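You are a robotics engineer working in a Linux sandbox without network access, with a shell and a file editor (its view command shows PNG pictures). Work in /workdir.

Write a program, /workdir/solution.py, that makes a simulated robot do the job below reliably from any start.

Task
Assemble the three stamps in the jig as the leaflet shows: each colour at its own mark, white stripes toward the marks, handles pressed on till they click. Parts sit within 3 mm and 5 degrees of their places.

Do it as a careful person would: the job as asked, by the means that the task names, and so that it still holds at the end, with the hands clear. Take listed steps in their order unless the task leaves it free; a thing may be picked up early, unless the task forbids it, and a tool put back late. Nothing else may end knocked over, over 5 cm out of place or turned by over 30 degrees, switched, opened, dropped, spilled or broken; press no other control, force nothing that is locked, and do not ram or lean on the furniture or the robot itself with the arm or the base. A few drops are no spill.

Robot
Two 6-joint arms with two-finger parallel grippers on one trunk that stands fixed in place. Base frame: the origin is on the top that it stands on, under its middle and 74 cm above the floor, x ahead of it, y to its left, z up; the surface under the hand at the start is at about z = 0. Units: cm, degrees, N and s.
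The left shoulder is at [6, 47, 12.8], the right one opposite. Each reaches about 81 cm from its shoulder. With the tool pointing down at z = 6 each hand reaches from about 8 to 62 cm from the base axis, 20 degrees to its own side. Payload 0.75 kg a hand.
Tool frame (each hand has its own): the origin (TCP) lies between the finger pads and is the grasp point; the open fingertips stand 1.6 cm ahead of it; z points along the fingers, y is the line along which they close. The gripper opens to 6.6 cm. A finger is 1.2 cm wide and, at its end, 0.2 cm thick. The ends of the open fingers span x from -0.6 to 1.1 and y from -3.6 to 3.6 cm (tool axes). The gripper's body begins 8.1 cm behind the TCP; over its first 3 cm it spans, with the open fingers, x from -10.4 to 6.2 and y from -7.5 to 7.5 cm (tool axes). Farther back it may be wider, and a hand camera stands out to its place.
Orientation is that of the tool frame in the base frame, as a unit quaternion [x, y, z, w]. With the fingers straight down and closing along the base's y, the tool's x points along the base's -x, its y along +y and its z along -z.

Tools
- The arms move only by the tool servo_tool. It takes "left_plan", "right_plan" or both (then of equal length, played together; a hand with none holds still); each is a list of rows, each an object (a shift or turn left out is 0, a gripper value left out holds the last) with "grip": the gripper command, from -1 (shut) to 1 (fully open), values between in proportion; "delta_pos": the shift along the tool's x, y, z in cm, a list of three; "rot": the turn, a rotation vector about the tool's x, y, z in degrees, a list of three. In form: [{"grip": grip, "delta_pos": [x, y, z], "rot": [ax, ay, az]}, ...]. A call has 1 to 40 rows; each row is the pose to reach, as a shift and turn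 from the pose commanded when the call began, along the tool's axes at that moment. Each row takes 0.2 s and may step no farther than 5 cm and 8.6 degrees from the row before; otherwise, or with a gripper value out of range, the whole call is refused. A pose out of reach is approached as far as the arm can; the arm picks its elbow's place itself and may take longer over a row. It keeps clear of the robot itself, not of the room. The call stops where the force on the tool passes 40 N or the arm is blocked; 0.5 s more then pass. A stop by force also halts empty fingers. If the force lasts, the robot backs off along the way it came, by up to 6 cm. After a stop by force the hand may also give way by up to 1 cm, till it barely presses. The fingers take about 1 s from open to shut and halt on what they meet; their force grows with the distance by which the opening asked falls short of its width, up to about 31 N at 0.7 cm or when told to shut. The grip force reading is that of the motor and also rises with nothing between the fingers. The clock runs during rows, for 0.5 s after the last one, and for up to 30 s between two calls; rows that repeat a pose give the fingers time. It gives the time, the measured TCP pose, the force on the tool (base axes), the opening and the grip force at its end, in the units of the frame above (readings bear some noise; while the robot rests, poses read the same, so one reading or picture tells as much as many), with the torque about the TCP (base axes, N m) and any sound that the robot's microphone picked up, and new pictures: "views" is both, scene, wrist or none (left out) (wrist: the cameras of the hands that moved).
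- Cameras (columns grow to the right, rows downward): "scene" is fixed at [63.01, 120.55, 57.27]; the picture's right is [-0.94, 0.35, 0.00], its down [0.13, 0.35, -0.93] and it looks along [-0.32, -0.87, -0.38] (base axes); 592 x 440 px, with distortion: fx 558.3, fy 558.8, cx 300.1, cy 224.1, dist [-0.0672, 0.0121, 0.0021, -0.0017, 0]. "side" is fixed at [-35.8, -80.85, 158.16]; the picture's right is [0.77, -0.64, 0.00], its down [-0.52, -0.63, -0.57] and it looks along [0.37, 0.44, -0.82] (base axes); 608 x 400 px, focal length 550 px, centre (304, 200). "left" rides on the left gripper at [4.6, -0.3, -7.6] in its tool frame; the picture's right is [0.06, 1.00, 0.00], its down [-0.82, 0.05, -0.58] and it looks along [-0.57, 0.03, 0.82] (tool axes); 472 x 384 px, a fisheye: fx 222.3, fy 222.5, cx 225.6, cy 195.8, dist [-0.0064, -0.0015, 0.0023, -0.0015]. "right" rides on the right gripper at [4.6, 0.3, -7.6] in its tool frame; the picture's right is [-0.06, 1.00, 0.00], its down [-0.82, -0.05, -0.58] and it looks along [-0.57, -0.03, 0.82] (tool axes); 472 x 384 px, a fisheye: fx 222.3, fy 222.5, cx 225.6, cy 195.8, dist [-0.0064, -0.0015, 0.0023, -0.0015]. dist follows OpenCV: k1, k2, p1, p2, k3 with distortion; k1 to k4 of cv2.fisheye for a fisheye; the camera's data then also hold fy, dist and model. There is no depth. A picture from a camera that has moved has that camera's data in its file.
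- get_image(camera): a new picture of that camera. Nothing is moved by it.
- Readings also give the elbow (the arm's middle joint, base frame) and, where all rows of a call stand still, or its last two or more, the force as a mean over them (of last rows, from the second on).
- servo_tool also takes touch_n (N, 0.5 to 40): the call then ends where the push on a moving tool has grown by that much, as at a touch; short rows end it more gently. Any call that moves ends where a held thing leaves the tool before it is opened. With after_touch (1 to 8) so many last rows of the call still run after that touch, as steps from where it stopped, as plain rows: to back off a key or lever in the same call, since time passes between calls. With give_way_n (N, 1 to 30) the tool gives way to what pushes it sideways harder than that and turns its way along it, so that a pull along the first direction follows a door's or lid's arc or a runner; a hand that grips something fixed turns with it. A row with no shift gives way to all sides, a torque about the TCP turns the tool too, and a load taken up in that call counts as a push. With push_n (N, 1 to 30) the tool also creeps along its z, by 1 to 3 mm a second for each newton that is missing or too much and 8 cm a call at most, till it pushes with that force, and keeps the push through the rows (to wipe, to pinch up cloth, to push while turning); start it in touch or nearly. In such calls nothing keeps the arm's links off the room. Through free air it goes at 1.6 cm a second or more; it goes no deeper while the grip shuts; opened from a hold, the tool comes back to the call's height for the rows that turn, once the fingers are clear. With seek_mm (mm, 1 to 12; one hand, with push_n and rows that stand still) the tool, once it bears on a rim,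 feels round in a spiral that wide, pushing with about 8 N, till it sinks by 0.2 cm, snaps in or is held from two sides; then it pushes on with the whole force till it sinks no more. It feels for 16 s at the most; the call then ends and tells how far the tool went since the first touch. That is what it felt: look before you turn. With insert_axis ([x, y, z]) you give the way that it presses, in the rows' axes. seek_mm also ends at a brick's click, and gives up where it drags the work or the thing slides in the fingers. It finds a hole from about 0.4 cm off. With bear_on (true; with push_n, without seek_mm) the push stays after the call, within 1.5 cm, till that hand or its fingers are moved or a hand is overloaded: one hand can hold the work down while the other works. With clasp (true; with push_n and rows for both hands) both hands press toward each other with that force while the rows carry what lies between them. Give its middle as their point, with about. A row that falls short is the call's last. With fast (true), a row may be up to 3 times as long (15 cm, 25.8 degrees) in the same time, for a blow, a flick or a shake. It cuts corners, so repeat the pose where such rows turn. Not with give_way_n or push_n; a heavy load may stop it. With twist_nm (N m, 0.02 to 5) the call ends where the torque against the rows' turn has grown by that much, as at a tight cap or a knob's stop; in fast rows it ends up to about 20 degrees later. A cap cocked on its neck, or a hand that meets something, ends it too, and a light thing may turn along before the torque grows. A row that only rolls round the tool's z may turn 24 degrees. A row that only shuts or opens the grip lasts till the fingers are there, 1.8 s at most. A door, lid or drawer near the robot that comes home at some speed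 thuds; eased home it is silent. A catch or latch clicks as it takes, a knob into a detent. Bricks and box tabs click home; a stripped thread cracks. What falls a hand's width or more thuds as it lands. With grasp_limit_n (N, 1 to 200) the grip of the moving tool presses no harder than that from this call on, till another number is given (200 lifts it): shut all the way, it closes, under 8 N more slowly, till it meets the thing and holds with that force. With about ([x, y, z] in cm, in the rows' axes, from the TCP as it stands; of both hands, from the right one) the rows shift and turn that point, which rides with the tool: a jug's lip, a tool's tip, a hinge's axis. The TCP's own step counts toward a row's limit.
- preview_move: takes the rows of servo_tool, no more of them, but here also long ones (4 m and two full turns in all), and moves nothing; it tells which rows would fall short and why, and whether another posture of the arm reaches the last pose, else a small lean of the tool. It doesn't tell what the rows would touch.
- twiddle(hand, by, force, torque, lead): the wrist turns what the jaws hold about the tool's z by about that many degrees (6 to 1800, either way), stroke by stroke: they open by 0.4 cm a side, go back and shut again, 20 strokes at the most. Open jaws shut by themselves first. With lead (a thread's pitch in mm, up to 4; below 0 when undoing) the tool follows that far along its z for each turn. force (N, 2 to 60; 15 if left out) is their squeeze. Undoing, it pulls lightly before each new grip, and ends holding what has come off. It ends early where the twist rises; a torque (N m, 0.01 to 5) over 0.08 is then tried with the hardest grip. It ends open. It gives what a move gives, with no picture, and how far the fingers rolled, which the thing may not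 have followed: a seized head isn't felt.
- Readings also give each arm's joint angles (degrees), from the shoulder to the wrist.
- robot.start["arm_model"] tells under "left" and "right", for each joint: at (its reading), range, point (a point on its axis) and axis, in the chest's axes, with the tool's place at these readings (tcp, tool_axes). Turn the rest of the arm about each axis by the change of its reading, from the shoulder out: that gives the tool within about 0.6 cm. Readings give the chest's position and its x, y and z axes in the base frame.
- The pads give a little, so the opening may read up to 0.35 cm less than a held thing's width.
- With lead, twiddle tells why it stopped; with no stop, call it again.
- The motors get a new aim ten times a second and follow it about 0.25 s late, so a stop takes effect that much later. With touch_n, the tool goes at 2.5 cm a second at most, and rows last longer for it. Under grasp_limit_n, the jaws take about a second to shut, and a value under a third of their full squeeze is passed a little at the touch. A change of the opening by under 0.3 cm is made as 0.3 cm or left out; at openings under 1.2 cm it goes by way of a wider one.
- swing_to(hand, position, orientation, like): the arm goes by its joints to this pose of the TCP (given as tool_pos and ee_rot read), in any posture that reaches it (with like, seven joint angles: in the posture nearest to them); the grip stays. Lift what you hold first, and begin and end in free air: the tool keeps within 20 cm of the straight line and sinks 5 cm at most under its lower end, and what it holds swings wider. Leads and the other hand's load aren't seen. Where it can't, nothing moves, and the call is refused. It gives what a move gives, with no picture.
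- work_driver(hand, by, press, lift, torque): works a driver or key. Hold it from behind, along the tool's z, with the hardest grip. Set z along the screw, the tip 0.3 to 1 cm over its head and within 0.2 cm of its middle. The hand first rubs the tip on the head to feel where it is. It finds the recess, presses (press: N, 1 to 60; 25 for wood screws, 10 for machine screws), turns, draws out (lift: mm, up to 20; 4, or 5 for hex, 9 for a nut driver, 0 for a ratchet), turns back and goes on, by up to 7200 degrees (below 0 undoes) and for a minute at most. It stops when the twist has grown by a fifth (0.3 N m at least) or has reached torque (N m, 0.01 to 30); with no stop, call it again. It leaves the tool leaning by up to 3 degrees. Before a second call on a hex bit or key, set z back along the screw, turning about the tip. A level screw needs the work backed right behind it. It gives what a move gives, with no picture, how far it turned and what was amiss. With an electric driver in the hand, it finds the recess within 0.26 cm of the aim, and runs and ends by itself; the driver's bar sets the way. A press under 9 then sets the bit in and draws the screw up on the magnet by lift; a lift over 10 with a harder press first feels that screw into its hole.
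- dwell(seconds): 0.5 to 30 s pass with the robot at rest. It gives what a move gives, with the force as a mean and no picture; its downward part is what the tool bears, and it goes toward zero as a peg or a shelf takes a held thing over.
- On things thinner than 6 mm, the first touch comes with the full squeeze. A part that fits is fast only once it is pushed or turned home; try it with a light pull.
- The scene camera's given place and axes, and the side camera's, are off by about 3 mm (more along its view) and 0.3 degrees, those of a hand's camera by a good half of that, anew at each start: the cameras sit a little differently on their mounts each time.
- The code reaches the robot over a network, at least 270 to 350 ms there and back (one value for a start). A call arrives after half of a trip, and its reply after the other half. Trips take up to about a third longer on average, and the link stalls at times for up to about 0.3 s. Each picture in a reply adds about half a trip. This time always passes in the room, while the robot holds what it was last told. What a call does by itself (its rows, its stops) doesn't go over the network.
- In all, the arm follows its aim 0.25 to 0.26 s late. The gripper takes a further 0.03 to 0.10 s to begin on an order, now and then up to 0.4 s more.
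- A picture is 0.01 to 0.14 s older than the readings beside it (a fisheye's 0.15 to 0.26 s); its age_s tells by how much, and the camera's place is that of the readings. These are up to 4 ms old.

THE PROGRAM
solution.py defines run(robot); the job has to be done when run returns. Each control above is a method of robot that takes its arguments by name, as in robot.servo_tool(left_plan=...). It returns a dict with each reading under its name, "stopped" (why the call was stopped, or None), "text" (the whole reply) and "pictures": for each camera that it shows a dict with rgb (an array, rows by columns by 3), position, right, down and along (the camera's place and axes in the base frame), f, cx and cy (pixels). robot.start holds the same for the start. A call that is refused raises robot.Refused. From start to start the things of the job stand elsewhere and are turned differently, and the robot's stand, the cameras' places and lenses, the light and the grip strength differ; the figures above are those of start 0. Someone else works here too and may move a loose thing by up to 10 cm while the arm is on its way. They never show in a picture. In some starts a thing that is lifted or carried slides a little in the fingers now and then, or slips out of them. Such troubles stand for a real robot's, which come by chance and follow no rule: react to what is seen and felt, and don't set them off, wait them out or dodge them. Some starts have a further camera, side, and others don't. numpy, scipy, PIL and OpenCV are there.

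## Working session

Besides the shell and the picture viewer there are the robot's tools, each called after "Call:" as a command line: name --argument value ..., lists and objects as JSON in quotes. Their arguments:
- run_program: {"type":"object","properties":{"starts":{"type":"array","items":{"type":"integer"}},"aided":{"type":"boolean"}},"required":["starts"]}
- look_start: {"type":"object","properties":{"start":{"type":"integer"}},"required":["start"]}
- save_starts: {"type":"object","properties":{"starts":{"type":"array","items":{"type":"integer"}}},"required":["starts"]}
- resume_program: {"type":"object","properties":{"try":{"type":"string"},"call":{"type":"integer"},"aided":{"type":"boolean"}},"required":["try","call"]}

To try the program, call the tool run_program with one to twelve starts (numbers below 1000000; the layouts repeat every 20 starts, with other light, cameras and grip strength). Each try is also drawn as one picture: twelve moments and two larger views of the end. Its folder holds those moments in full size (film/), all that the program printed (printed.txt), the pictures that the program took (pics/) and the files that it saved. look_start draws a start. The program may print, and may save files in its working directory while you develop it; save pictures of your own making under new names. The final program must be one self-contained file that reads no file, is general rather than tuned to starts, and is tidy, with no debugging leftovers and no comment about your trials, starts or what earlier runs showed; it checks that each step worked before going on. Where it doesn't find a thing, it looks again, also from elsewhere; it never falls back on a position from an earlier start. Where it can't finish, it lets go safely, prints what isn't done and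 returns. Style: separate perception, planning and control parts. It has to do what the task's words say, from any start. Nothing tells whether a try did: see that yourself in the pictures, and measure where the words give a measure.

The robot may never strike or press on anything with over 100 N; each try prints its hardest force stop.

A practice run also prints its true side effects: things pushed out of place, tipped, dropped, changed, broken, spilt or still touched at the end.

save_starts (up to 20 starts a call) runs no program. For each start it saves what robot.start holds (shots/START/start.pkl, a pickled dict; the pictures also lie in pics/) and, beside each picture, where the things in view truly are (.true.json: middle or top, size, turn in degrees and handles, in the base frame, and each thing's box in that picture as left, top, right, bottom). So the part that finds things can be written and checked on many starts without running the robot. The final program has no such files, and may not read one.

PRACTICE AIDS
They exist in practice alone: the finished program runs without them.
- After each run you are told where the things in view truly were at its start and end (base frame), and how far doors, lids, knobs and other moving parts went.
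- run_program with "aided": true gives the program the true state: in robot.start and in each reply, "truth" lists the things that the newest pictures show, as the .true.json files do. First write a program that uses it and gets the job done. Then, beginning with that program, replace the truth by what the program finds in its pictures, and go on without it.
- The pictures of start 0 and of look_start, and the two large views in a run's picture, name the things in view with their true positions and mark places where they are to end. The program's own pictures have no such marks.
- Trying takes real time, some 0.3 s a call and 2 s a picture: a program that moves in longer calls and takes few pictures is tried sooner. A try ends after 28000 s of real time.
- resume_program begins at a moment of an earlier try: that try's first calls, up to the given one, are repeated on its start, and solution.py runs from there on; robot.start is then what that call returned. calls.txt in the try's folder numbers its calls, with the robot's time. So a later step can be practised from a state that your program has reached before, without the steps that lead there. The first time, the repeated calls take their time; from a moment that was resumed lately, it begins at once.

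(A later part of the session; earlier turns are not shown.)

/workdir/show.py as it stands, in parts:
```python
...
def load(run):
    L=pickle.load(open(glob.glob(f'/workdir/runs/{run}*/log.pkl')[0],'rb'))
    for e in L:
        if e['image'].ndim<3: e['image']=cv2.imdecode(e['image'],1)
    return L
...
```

Call:
run_program --starts '[265,268,272,273,276,278]'

```text
start 265: the program ran to its end; ended at 1297 s after 597 calls; force stops 0; side effects: none; picture: runs/037_start265/film.png
truly, at the start (base frame, cm): dust cover middle [6.1, 22.9, 0.8], turned 53.0 degrees; red die holder middle [30.8, 30.5, 2.7], turned -147.0 degrees; stamp housing middle [22.2, -31.3, 1.5], turned 38.0 degrees; dust cover middle [31.4, 14.3, 1.2], turned 102.0 degrees; blue die holder middle [35.4, 24.3, 2.7], turned 20.0 degrees; stamp housing middle [31.3, -46.5, 1.4], turned -129.0 degrees; dust cover middle [42.5, 25.9, 1.4], turned -169.0 degrees; green die holder middle [19.1, 34.2, 2.5], turned 102.0 degrees; stamp housing middle [30.7, -22.5, 1.5], turned 147.0 degrees; red stamp handle middle [51.0, -35.7, 1.6], turned 47.0 degrees; blue stamp handle middle [22.8, -42.9, 1.7], turned 101.0 degrees; green stamp handle middle [40.7, -40.7, 1.7], turned -23.0 degrees; stamp jig middle [34.0, -3.0, 1.0], turned -90.0 degrees; cover board middle [35.0, 27.5, 0.3], turned -90.0 degrees; handle board middle [35.0, -33.5, 0.3], turned -90.0 degrees; stamp leaflet middle [61.4, -3.4, 13.3], turned -90.0 degrees
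truly, at the end (base frame, cm): dust cover middle [34.7, 5.3, 2.2], turned -90.0 degrees; red die holder middle [34.7, 5.3, 3.7], turned -90.0 degrees; stamp housing middle [34.7, 5.3, 3.8], turned 90.0 degrees; dust cover middle [34.7, -3.1, 2.2], turned -90.0 degrees; blue die holder middle [34.7, -3.1, 3.7], turned -90.0 degrees; stamp housing middle [34.7, -3.1, 3.8], turned 90.0 degrees; dust cover middle [34.8, -11.2, 2.2], turned -90.0 degrees; green die holder middle [34.8, -11.3, 3.7], turned -90.0 degrees; stamp housing middle [34.8, -11.4, 3.8], turned -90.0 degrees; red stamp handle middle [34.7, 5.3, 5.8], turned -90.0 degrees; blue stamp handle middle [34.7, -3.1, 5.8], turned -90.0 degrees; green stamp handle middle [34.8, -11.3, 5.8], turned -90.0 degrees; cover board middle [35.0, 27.5, 0.3], turned -90.0 degrees; handle board middle [35.0, -33.5, 0.3], turned -90.0 degrees; printed yellow t-shirt middle [32.1, 51.3, 3.2], its own corners (two of the hem, then the upper outer ends) [[32.5, 43.4, 0.1], [31.7, 50.6, 0.1], [41.9, 56.2, 0.1], [24.4, 45.8, 0.1]], the middle of its top edge [34.3, 59.7, 0.5], 20% lying open; stamp jig middle [34.0, -3.0, 1.0], turned -90.0 degrees
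The green stamp is done.
The blue stamp is done.
The red stamp is done.

start 268: the program ran to its end; ended at 1302 s after 586 calls; force stops 0; side effects: none; picture: runs/037_start268/film.png
truly, at the start (base frame, cm): dust cover middle [22.9, 28.3, 1.4], turned -114.0 degrees; red die holder middle [29.8, 47.2, 2.7], turned -35.0 degrees; stamp housing middle [18.2, -19.1, 1.3], turned -61.0 degrees; dust cover middle [46.1, 32.8, 1.4], turned 128.0 degrees; blue die holder middle [38.7, 30.6, 2.7], turned 162.0 degrees; stamp housing middle [42.0, -12.9, 1.5], turned 87.0 degrees; dust cover middle [50.6, 43.6, 1.2], turned 118.0 degrees; green die holder middle [18.6, 43.8, 2.4], turned 93.0 degrees; stamp housing middle [34.0, -10.1, 1.4], turned -102.0 degrees; red stamp handle middle [39.0, -35.4, 1.7], turned 163.0 degrees; blue stamp handle middle [16.4, -30.1, 1.1], turned 80.0 degrees; green stamp handle middle [36.4, -27.0, 1.7], turned 34.0 degrees; stamp jig middle [34.0, 7.0, 1.0], turned -90.0 degrees; cover board middle [35.0, 37.5, 0.3], turned -90.0 degrees; handle board middle [35.0, -23.5, 0.3], turned -90.0 degrees; printed yellow t-shirt middle [32.1, 61.3, 3.2], its own corners (two of the hem, then the upper outer ends) [[32.5, 53.4, 0.1], [31.7, 60.6, 0.1], [41.9, 66.2, 0.1], [24.4, 55.8, 0.1]], the middle of its top edge [34.3, 69.7, 0.5], 20% lying open
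truly, at the end (base frame, cm): dust cover middle [34.7, 7.0, 2.2], turned 90.0 degrees; red die holder middle [34.7, 15.3, 3.7], turned -90.0 degrees; stamp housing middle [34.6, -1.3, 3.8], turned 90.0 degrees; dust cover middle [34.7, 15.2, 2.2], turned -90.0 degrees; blue die holder middle [34.7, 7.1, 3.7], turned -90.0 degrees; stamp housing middle [34.7, 7.0, 3.8], turned -90.0 degrees; dust cover middle [34.7, -1.3, 2.2], turned -90.0 degrees; green die holder middle [34.7, -1.3, 3.7], turned -90.0 degrees; stamp housing middle [34.7, 15.2, 3.8], turned 91.0 degrees; red stamp handle middle [34.7, 15.3, 5.8], turned -90.0 degrees; blue stamp handle middle [34.7, 7.1, 5.8], turned -90.0 degrees; green stamp handle middle [34.7, -1.3, 5.8], turned -90.0 degrees; cover board middle [35.0, 37.5, 0.3], turned -90.0 degrees; handle board middle [35.0, -23.5, 0.3], turned -90.0 degrees; stamp jig middle [34.0, 7.0, 1.0], turned -90.0 degrees; printed yellow t-shirt middle [32.1, 61.3, 3.2], its own corners (two of the hem, then the upper outer ends) [[32.5, 53.4, 0.1], [31.7, 60.6, 0.1], [41.9, 66.2, 0.1], [24.4, 55.8, 0.1]], the middle of its top edge [34.3, 69.7, 0.5], 20% lying open
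The green stamp is done.
The blue stamp is done.
The red stamp is done.

start 272: the program ran to its end; ended at 1348 s after 619 calls; force stops 0; side effects: none; picture: runs/037_start272/film.png
truly, at the start (base frame, cm): dust cover middle [11.0, 28.7, 0.8], turned -84.0 degrees; red die holder middle [36.0, 21.8, 2.7], turned 177.0 degrees; stamp housing middle [15.8, -22.7, 0.9], turned 110.0 degrees; dust cover middle [48.5, 24.2, 1.4], turned 48.0 degrees; blue die holder middle [30.8, 36.1, 2.7], turned 166.0 degrees; stamp housing middle [47.9, -41.4, 1.5], turned -2.0 degrees; dust cover middle [27.3, 14.0, 1.1], turned 176.0 degrees; green die holder middle [12.4, 18.9, 2.1], turned -170.0 degrees; stamp housing middle [44.2, -20.6, 1.5], turned 89.0 degrees; red stamp handle middle [40.8, -45.8, 1.7], turned 105.0 degrees; blue stamp handle middle [18.6, -37.5, 1.5], turned -164.0 degrees; green stamp handle middle [33.2, -43.3, 1.7], turned -46.0 degrees; stamp jig middle [34.0, -3.0, 1.0], turned -90.0 degrees; cover board middle [35.0, 27.5, 0.3], turned -90.0 degrees; stamp leaflet middle [61.8, -4.6, 13.3], turned -92.0 degrees; handle board middle [35.0, -33.5, 0.3], turned -90.0 degrees
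truly, at the end (base frame, cm): dust cover middle [34.7, -3.1, 2.2], turned 90.0 degrees; red die holder middle [34.8, 5.3, 3.7], turned -90.0 degrees; stamp housing middle [34.7, -11.3, 3.8], turned -90.0 degrees; dust cover middle [34.7, -11.3, 2.2], turned -90.0 degrees; blue die holder middle [34.8, -3.1, 3.7], turned -90.0 degrees; stamp housing middle [34.8, -3.1, 3.8], turned 90.0 degrees; dust cover middle [34.7, 5.3, 2.2], turned -90.0 degrees; green die holder middle [34.7, -11.3, 3.7], turned -90.0 degrees; stamp housing middle [34.7, 5.3, 3.8], turned -90.0 degrees; red stamp handle middle [34.8, 5.3, 5.8], turned -90.0 degrees; blue stamp handle middle [34.8, -3.1, 5.8], turned -90.0 degrees; green stamp handle middle [34.7, -11.3, 5.8], turned -89.0 degrees; cover board middle [35.0, 27.5, 0.3], turned -90.0 degrees; handle board middle [35.0, -33.5, 0.3], turned -90.0 degrees; printed yellow t-shirt middle [32.1, 51.3, 3.2], its own corners (two of the hem, then the upper outer ends) [[32.5, 43.4, 0.1], [31.7, 50.6, 0.1], [41.9, 56.2, 0.1], [24.4, 45.8, 0.1]], the middle of its top edge [34.3, 59.7, 0.5], 20% lying open; stamp jig middle [34.0, -3.0, 1.0], turned -90.0 degrees
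Trouble: the dust cover is no longer under the hand.
The green stamp is done.
The blue stamp is done.
The red stamp is done.

start 273: the program ran to its end; ended at 1358 s after 639 calls; force stops 0; side effects: none; picture: runs/037_start273/film.png
truly, at the start (base frame, cm): dust cover middle [6.6, 20.4, 0.8], turned 163.0 degrees; red die holder middle [34.4, 34.4, 2.7], turned -76.0 degrees; stamp housing middle [27.2, -28.6, 1.5], turned -131.0 degrees; dust cover middle [50.4, 37.2, 1.3], turned 127.0 degrees; blue die holder middle [34.8, 18.1, 2.7], turned 112.0 degrees; stamp housing middle [31.6, -20.7, 1.5], turned 114.0 degrees; dust cover middle [41.5, 22.8, 1.4], turned -112.0 degrees; green die holder middle [22.0, 19.8, 2.7], turned 144.0 degrees; stamp housing middle [48.3, -40.7, 1.5], turned 10.0 degrees; red stamp handle middle [50.8, -47.0, 1.5], turned 173.0 degrees; blue stamp handle middle [18.9, -41.3, 1.5], turned 154.0 degrees; green stamp handle middle [35.2, -42.4, 1.7], turned 134.0 degrees; stamp jig middle [34.0, -3.0, 1.0], turned -90.0 degrees; cover board middle [35.0, 27.5, 0.3], turned -90.0 degrees; stamp leaflet middle [62.2, -4.1, 13.3], turned -90.0 degrees; handle board middle [35.0, -33.5, 0.3], turned -90.0 degrees
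truly, at the end (base frame, cm): dust cover middle [34.7, 5.3, 2.2], turned 90.0 degrees; red die holder middle [34.7, 5.3, 3.7], turned -90.0 degrees; stamp housing middle [34.7, -11.3, 3.8], turned 90.0 degrees; dust cover middle [34.7, -11.3, 2.2], turned 90.0 degrees; blue die holder middle [34.7, -3.1, 3.7], turned -90.0 degrees; stamp housing middle [34.6, 5.3, 3.8], turned -90.0 degrees; dust cover middle [34.7, -3.1, 2.2], turned -90.0 degrees; green die holder middle [34.7, -11.3, 3.7], turned -90.0 degrees; stamp housing middle [34.7, -3.1, 3.8], turned -90.0 degrees; red stamp handle middle [34.7, 5.3, 5.8], turned -90.0 degrees; blue stamp handle middle [34.7, -3.1, 5.8], turned -90.0 degrees; green stamp handle middle [34.7, -11.3, 5.8], turned -91.0 degrees; handle board middle [35.0, -33.5, 0.3], turned -90.0 degrees; cover board middle [35.0, 27.5, 0.3], turned -90.0 degrees; printed yellow t-shirt middle [32.1, 51.3, 3.2], its own corners (two of the hem, then the upper outer ends) [[32.5, 43.4, 0.1], [31.7, 50.6, 0.1], [41.9, 56.2, 0.1], [24.4, 45.8, 0.1]], the middle of its top edge [34.3, 59.7, 0.5], 20% lying open; stamp jig middle [34.0, -3.0, 1.0], turned -90.0 degrees
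The green stamp is done.
The blue stamp is done.
The red stamp is done.

start 276: the program ran to its end; ended at 1332 s after 606 calls; force stops 0; side effects: none; picture: runs/037_start276/film.png
truly, at the start (base frame, cm): dust cover middle [24.0, 20.8, 1.4], turned 178.0 degrees; red die holder middle [43.5, 15.1, 2.7], turned -71.0 degrees; stamp housing middle [13.9, -25.9, 0.9], turned 67.0 degrees; dust cover middle [49.4, 33.7, 1.4], turned 122.0 degrees; blue die holder middle [41.3, 35.0, 2.7], turned -123.0 degrees; stamp housing middle [34.2, -33.0, 1.5], turned -3.0 degrees; dust cover middle [42.2, 26.0, 1.4], turned -173.0 degrees; green die holder middle [15.0, 22.0, 2.1], turned 95.0 degrees; stamp housing middle [47.6, -38.4, 1.5], turned 39.0 degrees; red stamp handle middle [36.2, -21.7, 1.7], turned -129.0 degrees; blue stamp handle middle [26.2, -34.4, 1.7], turned 90.0 degrees; green stamp handle middle [32.7, -41.7, 1.7], turned 148.0 degrees; stamp jig middle [34.0, -3.0, 1.0], turned -90.0 degrees; cover board middle [35.0, 27.5, 0.3], turned -90.0 degrees; stamp leaflet middle [61.7, -2.6, 13.3], turned -91.0 degrees; printed yellow t-shirt middle [32.1, 51.3, 3.2], its own corners (two of the hem, then the upper outer ends) [[32.5, 43.4, 0.1], [31.7, 50.6, 0.1], [41.9, 56.2, 0.1], [24.4, 45.8, 0.1]], the middle of its top edge [34.3, 59.7, 0.5], 20% lying open
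truly, at the end (base frame, cm): dust cover middle [34.7, 5.3, 2.2], turned 90.0 degrees; stamp housing middle [34.7, 5.3, 3.8], turned 90.0 degrees; dust cover middle [34.7, -3.1, 2.2], turned -90.0 degrees; blue die holder middle [34.7, -3.1, 3.7], turned -90.0 degrees; stamp housing middle [34.6, -11.3, 3.8], turned 90.0 degrees; dust cover middle [34.7, -11.3, 2.2], turned 90.0 degrees; green die holder middle [34.7, -11.3, 3.7], turned -90.0 degrees; stamp housing middle [34.7, -3.2, 3.8], turned -91.0 degrees; red stamp handle middle [34.8, 5.3, 5.8], turned -89.0 degrees; blue stamp handle middle [34.7, -3.1, 5.8], turned -90.0 degrees; green stamp handle middle [34.7, -11.3, 5.8], turned -90.0 degrees; cover board middle [35.0, 27.5, 0.3], turned -90.0 degrees; handle board middle [35.0, -33.5, 0.3], turned -90.0 degrees; printed yellow t-shirt middle [32.1, 51.3, 3.2], its own corners (two of the hem, then the upper outer ends) [[32.5, 43.4, 0.1], [31.7, 50.6, 0.1], [41.9, 56.2, 0.1], [24.4, 45.8, 0.1]], the middle of its top edge [34.3, 59.7, 0.5], 20% lying open; stamp jig middle [34.0, -3.0, 1.0], turned -90.0 degrees; stamp leaflet middle [61.7, -2.6, 13.3], turned -91.0 degrees
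Trouble: the blue die holder is no longer under the hand.
The green stamp is done.
The blue stamp is done.
The red stamp is done.

start 278: the program ran to its end; ended at 1278 s after 590 calls; force stops 0; side effects: none; picture: runs/037_start278/film.png
truly, at the start (base frame, cm): dust cover middle [20.6, 25.2, 1.4], turned -142.0 degrees; red die holder middle [29.0, 22.4, 2.7], turned -73.0 degrees; stamp housing middle [26.0, -23.4, 1.5], turned 26.0 degrees; dust cover middle [31.0, 31.5, 1.4], turned 110.0 degrees; blue die holder middle [24.0, 14.3, 2.5], turned -132.0 degrees; stamp housing middle [39.5, -21.7, 1.5], turned 151.0 degrees; dust cover middle [39.8, 21.6, 1.4], turned -90.0 degrees; green die holder middle [21.5, 37.2, 2.7], turned 84.0 degrees; stamp housing middle [37.7, -31.6, 1.5], turned 75.0 degrees; red stamp handle middle [44.3, -32.7, 1.7], turned 101.0 degrees; blue stamp handle middle [23.6, -42.8, 1.7], turned 103.0 degrees; green stamp handle middle [33.6, -42.4, 1.7], turned -45.0 degrees; stamp jig middle [34.0, -3.0, 1.0], turned -90.0 degrees; cover board middle [35.0, 27.5, 0.3], turned -90.0 degrees; stamp leaflet middle [61.7, -5.8, 13.3], turned -92.0 degrees; printed yellow t-shirt middle [32.1, 51.3, 3.2], its own corners (two of the hem, then the upper outer ends) [[32.5, 43.4, 0.1], [31.7, 50.6, 0.1], [41.9, 56.2, 0.1], [24.4, 45.8, 0.1]], the middle of its top edge [34.3, 59.7, 0.5], 20% lying open
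truly, at the end (base frame, cm): dust cover middle [34.7, 5.3, 2.2], turned -90.0 degrees; red die holder middle [34.7, 5.3, 3.7], turned -90.0 degrees; stamp housing middle [34.8, -11.3, 3.8], turned 91.0 degrees; dust cover middle [34.7, -3.1, 2.2], turned -90.0 degrees; blue die holder middle [34.8, -3.1, 3.7], turned -90.0 degrees; stamp housing middle [34.7, 5.3, 3.8], turned -90.0 degrees; dust cover middle [34.7, -11.2, 2.2], turned 90.0 degrees; green die holder middle [34.8, -11.3, 3.7], turned -90.0 degrees; stamp housing middle [34.7, -3.1, 3.8], turned -89.0 degrees; red stamp handle middle [34.7, 5.3, 5.8], turned -89.0 degrees; blue stamp handle middle [34.8, -3.1, 5.8], turned -91.0 degrees; green stamp handle middle [34.8, -11.3, 5.8], turned -90.0 degrees; cover board middle [35.0, 27.5, 0.3], turned -90.0 degrees; handle board middle [35.0, -34.4, 0.3], turned -90.0 degrees; printed yellow t-shirt middle [32.1, 51.3, 3.2], its own corners (two of the hem, then the upper outer ends) [[32.5, 43.4, 0.1], [31.7, 50.6, 0.1], [41.9, 56.2, 0.1], [24.4, 45.8, 0.1]], the middle of its top edge [34.3, 59.7, 0.5], 20% lying open; stamp jig middle [34.0, -3.0, 1.0], turned -90.0 degrees
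The green stamp is done.
The blue stamp is done.
The red stamp is done.
```

```bash
cd /workdir && python - <<'E'
import glob,json,os
from PIL import Image, ImageDraw
fs=sorted(glob.glob('runs/037_start276/pics/*.json'))
sel=[]
for f in fs:
    d=json.load(open(f)); p=d['position']
    if 31.5<p[0]<36 and 2<p[1]<8 and p[2]>14.0 and 'scene' not in f: sel.append((f,p))
print(len(sel)); sel=sel[-9:]
W=Image.new('RGB',(472*3,384*3))
for i,(f,p) in enumerate(sel):
    im=Image.open(f[:-4]+'png').convert('RGB'); ImageDraw.Draw(im).text((4,4),os.path.basename(f)[:-5],fill=(255,255,0)); W.paste(im,(472*(i%3),384*(i//3)))
W.save('v/cut.png')
E
```

```text
10
```

View /workdir/v/cut.png

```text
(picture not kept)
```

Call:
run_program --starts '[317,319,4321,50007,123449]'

```text
start 317: the program ran to its end; ended at 1444 s after 628 calls; force stops 0; side effects: none; picture: runs/038_start317/film.png
truly, at the start (base frame, cm): dust cover middle [6.9, 25.4, 0.8], turned 112.0 degrees; red die holder middle [33.5, 29.2, 2.7], turned 151.0 degrees; stamp housing middle [23.6, -29.8, 1.5], turned 77.0 degrees; dust cover middle [25.6, 13.9, 1.2], turned -104.0 degrees; blue die holder middle [50.8, 26.8, 2.5], turned -74.0 degrees; stamp housing middle [38.0, -34.2, 1.5], turned -121.0 degrees; dust cover middle [51.0, 39.1, 1.2], turned -127.0 degrees; green die holder middle [25.5, 32.5, 2.7], turned -90.0 degrees; stamp housing middle [31.0, -37.9, 1.5], turned -179.0 degrees; red stamp handle middle [47.6, -38.2, 1.7], turned 170.0 degrees; blue stamp handle middle [20.3, -47.2, 1.4], turned -7.0 degrees; green stamp handle middle [32.8, -44.6, 1.7], turned 116.0 degrees; stamp jig middle [34.0, -3.0, 1.0], turned -90.0 degrees; cover board middle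 [35.0, 27.5, 0.3], turned -90.0 degrees; printed yellow t-shirt middle [32.1, 51.3, 3.2], its own corners (two of the hem, then the upper outer ends) [[32.5, 43.4, 0.1], [31.7, 50.6, 0.1], [41.9, 56.2, 0.1], [24.4, 45.8, 0.1]], the middle of its top edge [34.3, 59.7, 0.5], 20% lying open; stamp leaflet middle [61.4, 0.4, 13.3], turned -90.0 degrees
truly, at the end (base frame, cm): dust cover middle [34.7, 5.3, 2.2], turned 90.0 degrees; red die holder middle [34.8, 5.3, 3.7], turned -90.0 degrees; stamp housing middle [34.7, -11.3, 3.8], turned -90.0 degrees; dust cover middle [34.7, -11.3, 2.2], turned -90.0 degrees; blue die holder middle [34.7, -3.1, 3.7], turned -90.0 degrees; stamp housing middle [34.7, -3.2, 3.8], turned 90.0 degrees; dust cover middle [34.7, -3.1, 2.2], turned -90.0 degrees; green die holder middle [34.7, -11.3, 3.7], turned -90.0 degrees; stamp housing middle [34.7, 5.3, 3.8], turned -90.0 degrees; red stamp handle middle [34.8, 5.3, 5.8], turned -90.0 degrees; blue stamp handle middle [34.7, -3.1, 5.8], turned -91.0 degrees; green stamp handle middle [34.7, -11.3, 5.8], turned -90.0 degrees; cover board middle [35.0, 27.5, 0.3], turned -90.0 degrees; handle board middle [35.0, -33.5, 0.3], turned -90.0 degrees; printed yellow t-shirt middle [32.1, 51.3, 3.2], its own corners (two of the hem, then the upper outer ends) [[32.5, 43.4, 0.1], [31.7, 50.6, 0.1], [41.9, 56.2, 0.1], [24.4, 45.8, 0.1]], the middle of its top edge [34.3, 59.7, 0.5], 20% lying open; stamp jig middle [34.0, -3.0, 1.0], turned -90.0 degrees
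Trouble: the dust cover is no longer under the hand.
The green stamp is done.
The blue stamp is done.
The red stamp is done.

start 319: the program ran to its end; ended at 1443 s after 667 calls; force stops 0; side effects: none; picture: runs/038_start319/film.png
truly, at the start (base frame, cm): dust cover middle [20.9, 18.4, 1.4], turned -32.0 degrees; red die holder middle [38.5, 33.7, 2.7], turned 83.0 degrees; stamp housing middle [26.4, -23.6, 1.5], turned -47.0 degrees; dust cover middle [47.5, 38.8, 1.4], turned -53.0 degrees; blue die holder middle [37.4, 15.2, 2.7], turned 4.0 degrees; stamp housing middle [44.5, -24.1, 1.5], turned 106.0 degrees; dust cover middle [46.6, 24.8, 1.4], turned -172.0 degrees; green die holder middle [18.8, 34.9, 2.4], turned -78.0 degrees; stamp housing middle [38.8, -29.7, 1.5], turned -77.0 degrees; red stamp handle middle [42.0, -42.5, 1.7], turned 39.0 degrees; blue stamp handle middle [23.7, -45.6, 1.7], turned 107.0 degrees; green stamp handle middle [31.5, -37.3, 1.7], turned 89.0 degrees; stamp jig middle [34.0, -3.0, 1.0], turned -90.0 degrees; cover board middle [35.0, 27.5, 0.3], turned -90.0 degrees; stamp leaflet middle [61.0, -3.0, 13.3], turned -90.0 degrees; handle board middle [33.8, -33.8, 0.3], turned -89.0 degrees
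truly, at the end (base frame, cm): dust cover middle [34.7, 5.3, 2.2], turned -90.0 degrees; red die holder middle [34.7, 5.3, 3.7], turned -90.0 degrees; stamp housing middle [34.7, -11.2, 3.8], turned -90.0 degrees; dust cover middle [34.7, -3.0, 2.2], turned 90.0 degrees; blue die holder middle [34.7, -3.1, 3.7], turned -90.0 degrees; stamp housing middle [34.6, 5.3, 3.8], turned -90.0 degrees; dust cover middle [34.7, -11.2, 2.2], turned 90.0 degrees; green die holder middle [34.7, -11.2, 3.7], turned -90.0 degrees; stamp housing middle [34.7, -3.1, 3.8], turned -90.0 degrees; red stamp handle middle [34.7, 5.3, 5.8], turned -90.0 degrees; blue stamp handle middle [34.7, -3.1, 5.8], turned -90.0 degrees; green stamp handle middle [34.7, -11.2, 5.8], turned -91.0 degrees; handle board middle [33.8, -33.8, 0.3], turned -89.0 degrees; cover board middle [35.0, 27.5, 0.3], turned -90.0 degrees; printed yellow t-shirt middle [32.1, 51.3, 3.2], its own corners (two of the hem, then the upper outer ends) [[32.5, 43.4, 0.1], [31.7, 50.6, 0.1], [41.9, 56.2, 0.1], [24.4, 45.8, 0.1]], the middle of its top edge [34.3, 59.7, 0.5], 20% lying open; stamp jig middle [34.0, -3.0, 1.0], turned -90.0 degrees
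Trouble: the red die holder is no longer under the hand.
The green stamp is done.
The blue stamp is done.
The red stamp is done.

start 4321: the program ran to its end; ended at 1254 s after 566 calls; force stops 0; side effects: none; picture: runs/038_start4321/film.png
truly, at the start (base frame, cm): dust cover middle [13.5, 12.8, 0.8], turned -109.0 degrees; red die holder middle [43.3, 30.3, 2.7], turned 50.0 degrees; stamp housing middle [23.0, -36.9, 1.5], turned -70.0 degrees; dust cover middle [41.8, 12.0, 1.4], turned -9.0 degrees; blue die holder middle [51.5, 35.2, 2.3], turned -67.0 degrees; stamp housing middle [42.9, -44.5, 1.5], turned 86.0 degrees; dust cover middle [34.2, 9.8, 1.3], turned 9.0 degrees; green die holder middle [17.9, 20.5, 2.4], turned -158.0 degrees; stamp housing middle [35.2, -25.5, 1.4], turned -45.0 degrees; red stamp handle middle [51.1, -41.3, 1.5], turned -122.0 degrees; blue stamp handle middle [29.9, -51.7, 1.6], turned 13.0 degrees; green stamp handle middle [31.5, -40.5, 1.7], turned 28.0 degrees; cover board middle [35.0, 22.5, 0.3], turned -90.0 degrees; stamp jig middle [34.0, -8.0, 1.0], turned -90.0 degrees; handle board middle [35.0, -38.5, 0.3], turned -90.0 degrees; stamp leaflet middle [61.0, -8.0, 13.3], turned -90.0 degrees
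truly, at the end (base frame, cm): dust cover middle [34.7, 0.1, 2.2], turned 90.0 degrees; red die holder middle [34.8, 0.1, 3.7], turned -90.0 degrees; stamp housing middle [34.7, -16.3, 3.8], turned -90.0 degrees; dust cover middle [34.7, -8.1, 2.2], turned 90.0 degrees; blue die holder middle [34.8, -8.1, 3.7], turned -90.0 degrees; stamp housing middle [34.7, -8.1, 3.8], turned 90.0 degrees; dust cover middle [34.7, -16.2, 2.2], turned -90.0 degrees; green die holder middle [34.7, -16.3, 3.7], turned -90.0 degrees; stamp housing middle [34.7, 0.1, 3.8], turned -90.0 degrees; red stamp handle middle [34.8, 0.1, 5.8], turned -90.0 degrees; blue stamp handle middle [34.8, -8.1, 5.8], turned -90.0 degrees; green stamp handle middle [34.7, -16.3, 5.8], turned -91.0 degrees; cover board middle [35.0, 22.5, 0.3], turned -90.0 degrees; handle board middle [35.0, -38.5, 0.3], turned -90.0 degrees; printed yellow t-shirt middle [32.1, 46.3, 3.2], its own corners (two of the hem, then the upper outer ends) [[32.5, 38.4, 0.1], [31.7, 45.6, 0.1], [41.9, 51.2, 0.1], [24.4, 40.8, 0.1]], the middle of its top edge [34.3, 54.7, 0.5], 20% lying open; stamp jig middle [34.0, -8.0, 1.0], turned -90.0 degrees
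Trouble: the green die holder is not where it was.
The green stamp is done.
The blue stamp is done.
The red stamp is done.

start 50007: the program ran to its end; ended at 1407 s after 639 calls; force stops 0; side effects: none; picture: runs/038_start50007/film.png
truly, at the start (base frame, cm): dust cover middle [19.5, 22.2, 1.4], turned 7.0 degrees; red die holder middle [31.2, 26.8, 2.7], turned -168.0 degrees; stamp housing middle [26.2, -22.8, 1.5], turned 114.0 degrees; dust cover middle [37.4, 14.8, 1.4], turned -173.0 degrees; blue die holder middle [41.9, 29.0, 2.7], turned 59.0 degrees; stamp housing middle [33.3, -33.7, 1.5], turned 177.0 degrees; dust cover middle [30.6, 20.3, 1.4], turned -97.0 degrees; green die holder middle [20.1, 17.1, 2.7], turned 176.0 degrees; stamp housing middle [46.0, -29.1, 1.5], turned 25.0 degrees; red stamp handle middle [42.8, -36.6, 1.7], turned -90.0 degrees; blue stamp handle middle [25.4, -42.1, 1.7], turned -154.0 degrees; green stamp handle middle [40.3, -44.5, 1.6], turned -55.0 degrees; stamp jig middle [34.0, -3.0, 1.0], turned -90.0 degrees; cover board middle [33.8, 26.8, 0.3], turned -91.0 degrees; stamp leaflet middle [60.6, -2.5, 13.3], turned -89.0 degrees; handle board middle [33.9, -31.6, 0.3], turned -90.0 degrees
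truly, at the end (base frame, cm): dust cover middle [34.7, 5.3, 2.2], turned -90.0 degrees; red die holder middle [34.7, 5.3, 3.7], turned -90.0 degrees; stamp housing middle [34.7, -3.1, 3.8], turned -90.0 degrees; dust cover middle [34.7, -3.1, 2.2], turned -90.0 degrees; blue die holder middle [34.7, -3.1, 3.7], turned -90.0 degrees; stamp housing middle [34.7, -11.3, 3.8], turned -90.0 degrees; dust cover middle [34.7, -11.3, 2.2], turned 90.0 degrees; green die holder middle [34.7, -11.3, 3.7], turned -90.0 degrees; stamp housing middle [34.6, 5.3, 3.8], turned 90.0 degrees; red stamp handle middle [34.7, 5.3, 5.8], turned -90.0 degrees; blue stamp handle middle [34.7, -3.1, 5.8], turned -90.0 degrees; green stamp handle middle [34.7, -11.3, 5.8], turned -90.0 degrees; handle board middle [33.9, -31.6, 0.3], turned -90.0 degrees; cover board middle [33.8, 26.7, 0.3], turned -91.0 degrees; printed yellow t-shirt middle [32.1, 51.3, 3.2], its own corners (two of the hem, then the upper outer ends) [[32.5, 43.4, 0.1], [31.7, 50.6, 0.1], [41.9, 56.2, 0.1], [24.4, 45.8, 0.1]], the middle of its top edge [34.3, 59.7, 0.5], 20% lying open; stamp jig middle [34.0, -3.0, 1.0], turned -90.0 degrees
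Trouble: the housing is not where it was.
The green stamp is done.
The blue stamp is done.
The red stamp is done.

start 123449: the program ran to its end; ended at 1392 s after 646 calls; force stops 0; side effects: none; picture: runs/038_start123449/film.png
truly, at the start (base frame, cm): dust cover middle [22.3, 22.6, 1.4], turned 2.0 degrees; red die holder middle [41.9, 31.1, 2.7], turned -74.0 degrees; stamp housing middle [19.4, -32.5, 1.4], turned -22.0 degrees; dust cover middle [32.2, 17.3, 1.4], turned 25.0 degrees; blue die holder middle [39.3, 22.7, 2.7], turned -73.0 degrees; stamp housing middle [37.7, -24.1, 1.5], turned -47.0 degrees; dust cover middle [46.6, 17.7, 1.4], turned -70.0 degrees; green die holder middle [19.2, 35.7, 2.5], turned -84.0 degrees; stamp housing middle [49.4, -28.5, 1.5], turned -124.0 degrees; red stamp handle middle [36.8, -40.3, 1.7], turned 90.0 degrees; blue stamp handle middle [29.0, -40.2, 1.7], turned -104.0 degrees; green stamp handle middle [34.8, -32.1, 1.7], turned 142.0 degrees; stamp jig middle [34.0, -3.0, 1.0], turned -90.0 degrees; cover board middle [35.0, 27.5, 0.3], turned -90.0 degrees; stamp leaflet middle [61.0, -3.0, 13.3], turned -90.0 degrees; handle board middle [35.0, -33.5, 0.3], turned -90.0 degrees
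truly, at the end (base frame, cm): dust cover middle [34.7, 5.3, 2.2], turned -90.0 degrees; red die holder middle [34.7, 5.3, 3.7], turned -90.0 degrees; stamp housing middle [34.6, -3.1, 3.8], turned -90.0 degrees; dust cover middle [34.7, -3.0, 2.2], turned 90.0 degrees; blue die holder middle [34.7, -3.1, 3.7], turned -90.0 degrees; stamp housing middle [34.6, -11.3, 3.8], turned -90.0 degrees; dust cover middle [34.7, -11.2, 2.2], turned 90.0 degrees; green die holder middle [34.7, -11.3, 3.7], turned -90.0 degrees; stamp housing middle [34.7, 5.3, 3.8], turned -90.0 degrees; red stamp handle middle [34.7, 5.3, 5.8], turned -90.0 degrees; blue stamp handle middle [34.7, -3.1, 5.8], turned -91.0 degrees; green stamp handle middle [34.7, -11.3, 5.8], turned -91.0 degrees; cover board middle [35.0, 27.5, 0.3], turned -90.0 degrees; handle board middle [35.0, -33.5, 0.3], turned -90.0 degrees; printed yellow t-shirt middle [32.1, 51.3, 3.2], its own corners (two of the hem, then the upper outer ends) [[32.5, 43.4, 0.1], [31.7, 50.6, 0.1], [41.9, 56.2, 0.1], [24.4, 45.8, 0.1]], the middle of its top edge [34.3, 59.7, 0.5], 20% lying open; stamp jig middle [34.0, -3.0, 1.0], turned -90.0 degrees
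The green stamp is done.
The blue stamp is done.
The red stamp is done.
```

```bash
cd /workdir && md5sum solution.py solution_v5.py && ls runs | tail -6
```

```text
75d82339fb3c0a8aedd9381d29407ead  solution.py
75d82339fb3c0a8aedd9381d29407ead  solution_v5.py
037_start278
038_start123449
038_start317
038_start319
038_start4321
038_start50007
```

Call:
run_program --starts '[7770,86424,250013,611118,999985]'

```text
start 7770: the program ran to its end; ended at 1242 s after 577 calls; force stops 0; side effects: none; picture: runs/039_start7770/film.png
truly, at the start (base frame, cm): dust cover middle [17.2, 28.2, 1.1], turned 138.0 degrees; red die holder middle [39.5, 27.0, 2.7], turned -120.0 degrees; stamp housing middle [25.3, -25.7, 1.5], turned -68.0 degrees; dust cover middle [30.2, 14.7, 1.3], turned 77.0 degrees; blue die holder middle [51.2, 33.4, 2.5], turned 119.0 degrees; stamp housing middle [35.2, -27.2, 1.5], turned 85.0 degrees; dust cover middle [38.3, 19.4, 1.4], turned -87.0 degrees; green die holder middle [26.7, 27.7, 2.7], turned -105.0 degrees; stamp housing middle [48.4, -33.0, 1.5], turned -149.0 degrees; red stamp handle middle [37.3, -41.0, 1.7], turned 39.0 degrees; blue stamp handle middle [20.4, -36.2, 1.7], turned 164.0 degrees; green stamp handle middle [35.0, -34.4, 1.7], turned -11.0 degrees; cover board middle [35.0, 27.5, 0.3], turned -90.0 degrees; stamp jig middle [34.0, -3.0, 1.0], turned -90.0 degrees; stamp leaflet middle [61.7, -2.2, 13.3], turned -89.0 degrees; handle board middle [33.3, -33.7, 0.3], turned -87.0 degrees
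truly, at the end (base frame, cm): dust cover middle [34.7, 5.3, 2.2], turned 90.0 degrees; red die holder middle [34.8, 5.3, 3.7], turned -90.0 degrees; stamp housing middle [34.6, -11.3, 3.8], turned 90.0 degrees; dust cover middle [34.7, -3.1, 2.2], turned 90.0 degrees; blue die holder middle [34.7, -3.1, 3.7], turned -90.0 degrees; stamp housing middle [34.7, -3.1, 3.8], turned -90.0 degrees; dust cover middle [34.7, -11.3, 2.2], turned 90.0 degrees; green die holder middle [34.7, -11.3, 3.7], turned -90.0 degrees; stamp housing middle [34.7, 5.3, 3.8], turned 90.0 degrees; red stamp handle middle [34.8, 5.3, 5.8], turned -90.0 degrees; blue stamp handle middle [34.7, -3.1, 5.8], turned -90.0 degrees; green stamp handle middle [34.7, -11.3, 5.8], turned -90.0 degrees; handle board middle [33.3, -33.7, 0.3], turned -87.0 degrees; cover board middle [35.0, 27.5, 0.3], turned -90.0 degrees; printed yellow t-shirt middle [32.1, 51.3, 3.2], its own corners (two of the hem, then the upper outer ends) [[32.5, 43.4, 0.1], [31.7, 50.6, 0.1], [41.9, 56.2, 0.1], [24.4, 45.8, 0.1]], the middle of its top edge [34.3, 59.7, 0.5], 20% lying open; stamp jig middle [34.0, -3.0, 1.0], turned -90.0 degrees
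The green stamp is done.
The blue stamp is done.
The red stamp is done.

start 86424: the program ran to its end; ended at 1358 s after 595 calls; force stops 0; side effects: none; picture: runs/039_start86424/film.png
truly, at the start (base frame, cm): dust cover middle [20.0, 24.7, 1.4], turned -14.0 degrees; red die holder middle [39.6, 27.8, 2.7], turned -177.0 degrees; stamp housing middle [22.2, -28.1, 1.5], turned 165.0 degrees; dust cover middle [28.4, 14.2, 1.4], turned 157.0 degrees; blue die holder middle [49.1, 30.4, 2.7], turned -119.0 degrees; stamp housing middle [34.6, -22.3, 1.5], turned -144.0 degrees; dust cover middle [29.3, 23.2, 1.4], turned 130.0 degrees; green die holder middle [23.9, 34.0, 2.7], turned 25.0 degrees; stamp housing middle [41.6, -31.0, 1.5], turned 149.0 degrees; red stamp handle middle [50.6, -40.3, 1.6], turned -104.0 degrees; blue stamp handle middle [28.6, -37.4, 1.7], turned -25.0 degrees; green stamp handle middle [43.6, -43.3, 1.7], turned 82.0 degrees; stamp jig middle [34.0, -3.0, 1.0], turned -90.0 degrees; cover board middle [34.8, 24.7, 0.3], turned -90.0 degrees; stamp leaflet middle [61.0, -3.0, 13.3], turned -90.0 degrees; handle board middle [35.0, -33.5, 0.3], turned -90.0 degrees
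truly, at the end (base frame, cm): dust cover middle [34.7, 5.3, 2.2], turned -90.0 degrees; red die holder middle [34.8, 5.3, 3.7], turned -90.0 degrees; stamp housing middle [34.7, -11.3, 3.8], turned -90.0 degrees; dust cover middle [34.7, -11.2, 2.2], turned 90.0 degrees; stamp housing middle [34.6, -3.1, 3.8], turned -90.0 degrees; dust cover middle [34.7, -3.1, 2.2], turned -90.0 degrees; green die holder middle [34.7, -11.3, 3.7], turned -90.0 degrees; stamp housing middle [34.7, 5.3, 3.8], turned -89.0 degrees; red stamp handle middle [34.8, 5.3, 5.8], turned -89.0 degrees; blue stamp handle middle [34.7, -3.1, 5.8], turned -90.0 degrees; green stamp handle middle [34.7, -11.3, 5.8], turned -90.0 degrees; handle board middle [35.0, -33.5, 0.3], turned -90.0 degrees; cover board middle [34.8, 24.7, 0.3], turned -90.0 degrees; printed yellow t-shirt middle [32.1, 51.3, 3.2], its own corners (two of the hem, then the upper outer ends) [[32.5, 43.4, 0.1], [31.7, 50.6, 0.1], [41.9, 56.2, 0.1], [24.4, 45.8, 0.1]], the middle of its top edge [34.3, 59.7, 0.5], 20% lying open; stamp jig middle [34.0, -3.0, 1.0], turned -90.0 degrees; stamp leaflet middle [61.0, -3.0, 13.3], turned -90.0 degrees
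The green stamp is done.
The blue stamp is done.
The red stamp is done.

start 250013: the program ran to its end; ended at 1298 s after 596 calls; force stops 0; side effects: none; picture: runs/039_start250013/film.png
truly, at the start (base frame, cm): dust cover middle [6.6, 20.4, 0.8], turned 163.0 degrees; red die holder middle [34.4, 34.4, 2.7], turned -76.0 degrees; stamp housing middle [27.2, -28.6, 1.5], turned -131.0 degrees; dust cover middle [50.4, 37.2, 1.3], turned 127.0 degrees; blue die holder middle [34.8, 18.1, 2.7], turned 112.0 degrees; stamp housing middle [31.6, -20.7, 1.5], turned 114.0 degrees; dust cover middle [41.5, 22.8, 1.4], turned -112.0 degrees; green die holder middle [22.0, 19.8, 2.7], turned 144.0 degrees; stamp housing middle [48.3, -40.7, 1.5], turned 10.0 degrees; red stamp handle middle [50.8, -47.0, 1.5], turned 173.0 degrees; blue stamp handle middle [18.9, -41.3, 1.5], turned 154.0 degrees; green stamp handle middle [35.2, -42.4, 1.7], turned 134.0 degrees; stamp jig middle [34.0, -3.0, 1.0], turned -90.0 degrees; cover board middle [35.0, 27.5, 0.3], turned -90.0 degrees; stamp leaflet middle [62.2, -4.1, 13.3], turned -90.0 degrees; handle board middle [35.0, -33.5, 0.3], turned -90.0 degrees
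truly, at the end (base frame, cm): dust cover middle [34.7, 5.3, 2.2], turned 90.0 degrees; red die holder middle [34.7, 5.3, 3.7], turned -90.0 degrees; stamp housing middle [34.7, -11.3, 3.8], turned 90.0 degrees; dust cover middle [34.7, -11.2, 2.2], turned 90.0 degrees; blue die holder middle [34.8, -3.1, 3.7], turned -90.0 degrees; stamp housing middle [34.7, 5.3, 3.8], turned -90.0 degrees; dust cover middle [34.7, -3.1, 2.2], turned -90.0 degrees; green die holder middle [34.7, -11.3, 3.7], turned -90.0 degrees; stamp housing middle [34.7, -3.1, 3.8], turned -90.0 degrees; red stamp handle middle [34.7, 5.3, 5.8], turned -91.0 degrees; blue stamp handle middle [34.8, -3.1, 5.8], turned -90.0 degrees; green stamp handle middle [34.7, -11.3, 5.8], turned -91.0 degrees; handle board middle [35.0, -33.5, 0.3], turned -90.0 degrees; cover board middle [35.0, 27.5, 0.3], turned -90.0 degrees; printed yellow t-shirt middle [32.1, 51.3, 3.2], its own corners (two of the hem, then the upper outer ends) [[32.5, 43.4, 0.1], [31.7, 50.6, 0.1], [41.9, 56.2, 0.1], [24.4, 45.8, 0.1]], the middle of its top edge [34.3, 59.7, 0.5], 20% lying open; stamp jig middle [34.0, -3.0, 1.0], turned -90.0 degrees
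The green stamp is done.
The blue stamp is done.
The red stamp is done.

start 611118: the program ran to its end; ended at 1338 s after 608 calls; force stops 0; side effects: none; picture: runs/039_start611118/film.png
truly, at the start (base frame, cm): dust cover middle [20.6, 25.2, 1.4], turned -142.0 degrees; red die holder middle [29.0, 22.4, 2.7], turned -73.0 degrees; stamp housing middle [26.0, -23.4, 1.5], turned 26.0 degrees; dust cover middle [31.0, 31.5, 1.4], turned 110.0 degrees; blue die holder middle [24.0, 14.3, 2.5], turned -132.0 degrees; stamp housing middle [39.5, -21.7, 1.5], turned 151.0 degrees; dust cover middle [39.8, 21.6, 1.4], turned -90.0 degrees; green die holder middle [21.5, 37.2, 2.7], turned 84.0 degrees; stamp housing middle [37.7, -31.6, 1.5], turned 75.0 degrees; red stamp handle middle [44.3, -32.7, 1.7], turned 101.0 degrees; blue stamp handle middle [23.6, -42.8, 1.7], turned 103.0 degrees; green stamp handle middle [33.6, -42.4, 1.7], turned -45.0 degrees; stamp jig middle [34.0, -3.0, 1.0], turned -90.0 degrees; cover board middle [35.0, 27.5, 0.3], turned -90.0 degrees; stamp leaflet middle [61.7, -5.8, 13.3], turned -92.0 degrees; printed yellow t-shirt middle [32.1, 51.3, 3.2], its own corners (two of the hem, then the upper outer ends) [[32.5, 43.4, 0.1], [31.7, 50.6, 0.1], [41.9, 56.2, 0.1], [24.4, 45.8, 0.1]], the middle of its top edge [34.3, 59.7, 0.5], 20% lying open
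truly, at the end (base frame, cm): dust cover middle [34.7, 5.3, 2.2], turned -90.0 degrees; red die holder middle [34.7, 5.3, 3.7], turned -90.0 degrees; stamp housing middle [34.7, -11.3, 3.8], turned 90.0 degrees; dust cover middle [34.7, -3.1, 2.2], turned -90.0 degrees; blue die holder middle [34.7, -3.1, 3.7], turned -90.0 degrees; stamp housing middle [34.7, 5.3, 3.8], turned -90.0 degrees; dust cover middle [34.7, -11.3, 2.2], turned 90.0 degrees; green die holder middle [34.7, -11.3, 3.7], turned -90.0 degrees; stamp housing middle [34.7, -3.1, 3.8], turned -90.0 degrees; red stamp handle middle [34.7, 5.3, 5.8], turned -90.0 degrees; blue stamp handle middle [34.7, -3.1, 5.8], turned -90.0 degrees; green stamp handle middle [34.7, -11.3, 5.8], turned -90.0 degrees; cover board middle [35.0, 27.5, 0.3], turned -90.0 degrees; handle board middle [35.0, -34.4, 0.3], turned -90.0 degrees; printed yellow t-shirt middle [32.1, 51.3, 3.2], its own corners (two of the hem, then the upper outer ends) [[32.5, 43.4, 0.1], [31.7, 50.6, 0.1], [41.9, 56.2, 0.1], [24.4, 45.8, 0.1]], the middle of its top edge [34.3, 59.7, 0.5], 20% lying open; stamp jig middle [34.0, -3.0, 1.0], turned -90.0 degrees
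The green stamp is done.
The blue stamp is done.
The red stamp is done.

start 999985: the program ran to its end; ended at 1339 s after 621 calls; force stops 0; side effects: none; picture: runs/039_start999985/film.png
truly, at the start (base frame, cm): dust cover middle [6.1, 22.9, 0.8], turned 53.0 degrees; red die holder middle [30.8, 30.5, 2.7], turned -147.0 degrees; stamp housing middle [22.2, -31.3, 1.5], turned 38.0 degrees; dust cover middle [31.4, 14.3, 1.2], turned 102.0 degrees; blue die holder middle [35.4, 24.3, 2.7], turned 20.0 degrees; stamp housing middle [31.3, -46.5, 1.4], turned -129.0 degrees; dust cover middle [42.5, 25.9, 1.4], turned -169.0 degrees; green die holder middle [19.1, 34.2, 2.5], turned 102.0 degrees; stamp housing middle [30.7, -22.5, 1.5], turned 147.0 degrees; red stamp handle middle [51.0, -35.7, 1.6], turned 47.0 degrees; blue stamp handle middle [22.8, -42.9, 1.7], turned 101.0 degrees; green stamp handle middle [40.7, -40.7, 1.7], turned -23.0 degrees; stamp jig middle [34.0, -3.0, 1.0], turned -90.0 degrees; stamp leaflet middle [61.4, -3.4, 13.3], turned -90.0 degrees; cover board middle [35.0, 27.5, 0.3], turned -90.0 degrees; handle board middle [35.0, -33.5, 0.3], turned -90.0 degrees
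truly, at the end (base frame, cm): dust cover middle [34.7, 5.2, 2.2], turned -90.0 degrees; red die holder middle [34.7, 5.3, 3.7], turned -90.0 degrees; stamp housing middle [34.6, 5.3, 3.8], turned 90.0 degrees; dust cover middle [34.7, -3.1, 2.2], turned -90.0 degrees; blue die holder middle [34.7, -3.1, 3.7], turned -90.0 degrees; stamp housing middle [34.8, -11.3, 3.8], turned 90.0 degrees; dust cover middle [34.7, -11.2, 2.2], turned -90.0 degrees; green die holder middle [34.8, -11.3, 3.7], turned -90.0 degrees; stamp housing middle [34.6, -3.1, 3.8], turned -90.0 degrees; red stamp handle middle [34.7, 5.3, 5.8], turned -89.0 degrees; blue stamp handle middle [34.7, -3.1, 5.8], turned -90.0 degrees; green stamp handle middle [34.8, -11.3, 5.8], turned -90.0 degrees; cover board middle [35.0, 27.5, 0.3], turned -90.0 degrees; handle board middle [35.0, -33.5, 0.3], turned -90.0 degrees; printed yellow t-shirt middle [32.1, 51.3, 3.2], its own corners (two of the hem, then the upper outer ends) [[32.5, 43.4, 0.1], [31.7, 50.6, 0.1], [41.9, 56.2, 0.1], [24.4, 45.8, 0.1]], the middle of its top edge [34.3, 59.7, 0.5], 20% lying open; stamp jig middle [34.0, -3.0, 1.0], turned -90.0 degrees
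The green stamp is done.
The blue stamp is done.
The red stamp is done.
```

```bash
cd /workdir && python - <<'E'
import glob,json,os
from PIL import Image, ImageDraw
fs=sorted(glob.glob('runs/039_start86424/pics/*.json'))
sel=[]
for f in fs:
    d=json.load(open(f)); p=d['position']
    if 31.5<p[0]<36 and -6<p[1]<0 and 14.0<p[2]<21 and 'scene' not in f: sel.append((f,p))
print(len(sel)); sel=sel[-8:]
W=Image.new('RGB',(400*4,325*2))
for i,(f,p) in enumerate(sel):
    im=Image.open(f[:-4]+'png').convert('RGB').resize((400,325)); ImageDraw.Draw(im).text((4,4),os.path.basename(f)[:-5],fill=(255,255,0)); W.paste(im,(400*(i%4),325*(i//4)))
W.save('v/cut.png')
E
md5sum solution.py runs/039_start86424/solution.py; grep -n -i "note(\|truth\|open(\|pickle\|imread\|np.load\|trial run\|earlier run" solution.py; grep -n "print(" solution.py; cat runs/03[4-9]_*/printed.txt | grep Trouble | sed 's/(the readings.*//' | sort | uniq -c; grep -l "no longer under\|not where it was" runs/03[4-9]_*/printed.txt | wc -l
```

```text
10
75d82339fb3c0a8aedd9381d29407ead  solution.py
75d82339fb3c0a8aedd9381d29407ead  runs/039_start86424/solution.py
1870:                print(f"Trouble: {trouble}.")
1902:            print("Not done: the jig was not found, so no stamp is assembled.")
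1907:            print(f"The {COLOURS[self.jig.colours[slot]]} stamp is {'done' if slot in self.clicked else state}.")
      1 Trouble: stopped in row 1 (left hand): the force on the tool passed its limit at 40 N 
      1 Trouble: stopped in row 3 (left hand): the force on the tool passed its limit at 40 N 
      2 Trouble: the blue die holder is no longer under the hand.
      1 Trouble: the dust cover does not show in its pocket.
      4 Trouble: the dust cover is no longer under the hand.
      1 Trouble: the dust cover is not seated.
      1 Trouble: the green die holder is not where it was.
      1 Trouble: the housing is no longer under the hand.
      1 Trouble: the housing is not where it was.
      2 Trouble: the part left the fingers.
      1 Trouble: the red die holder is no longer under the hand.
10
```

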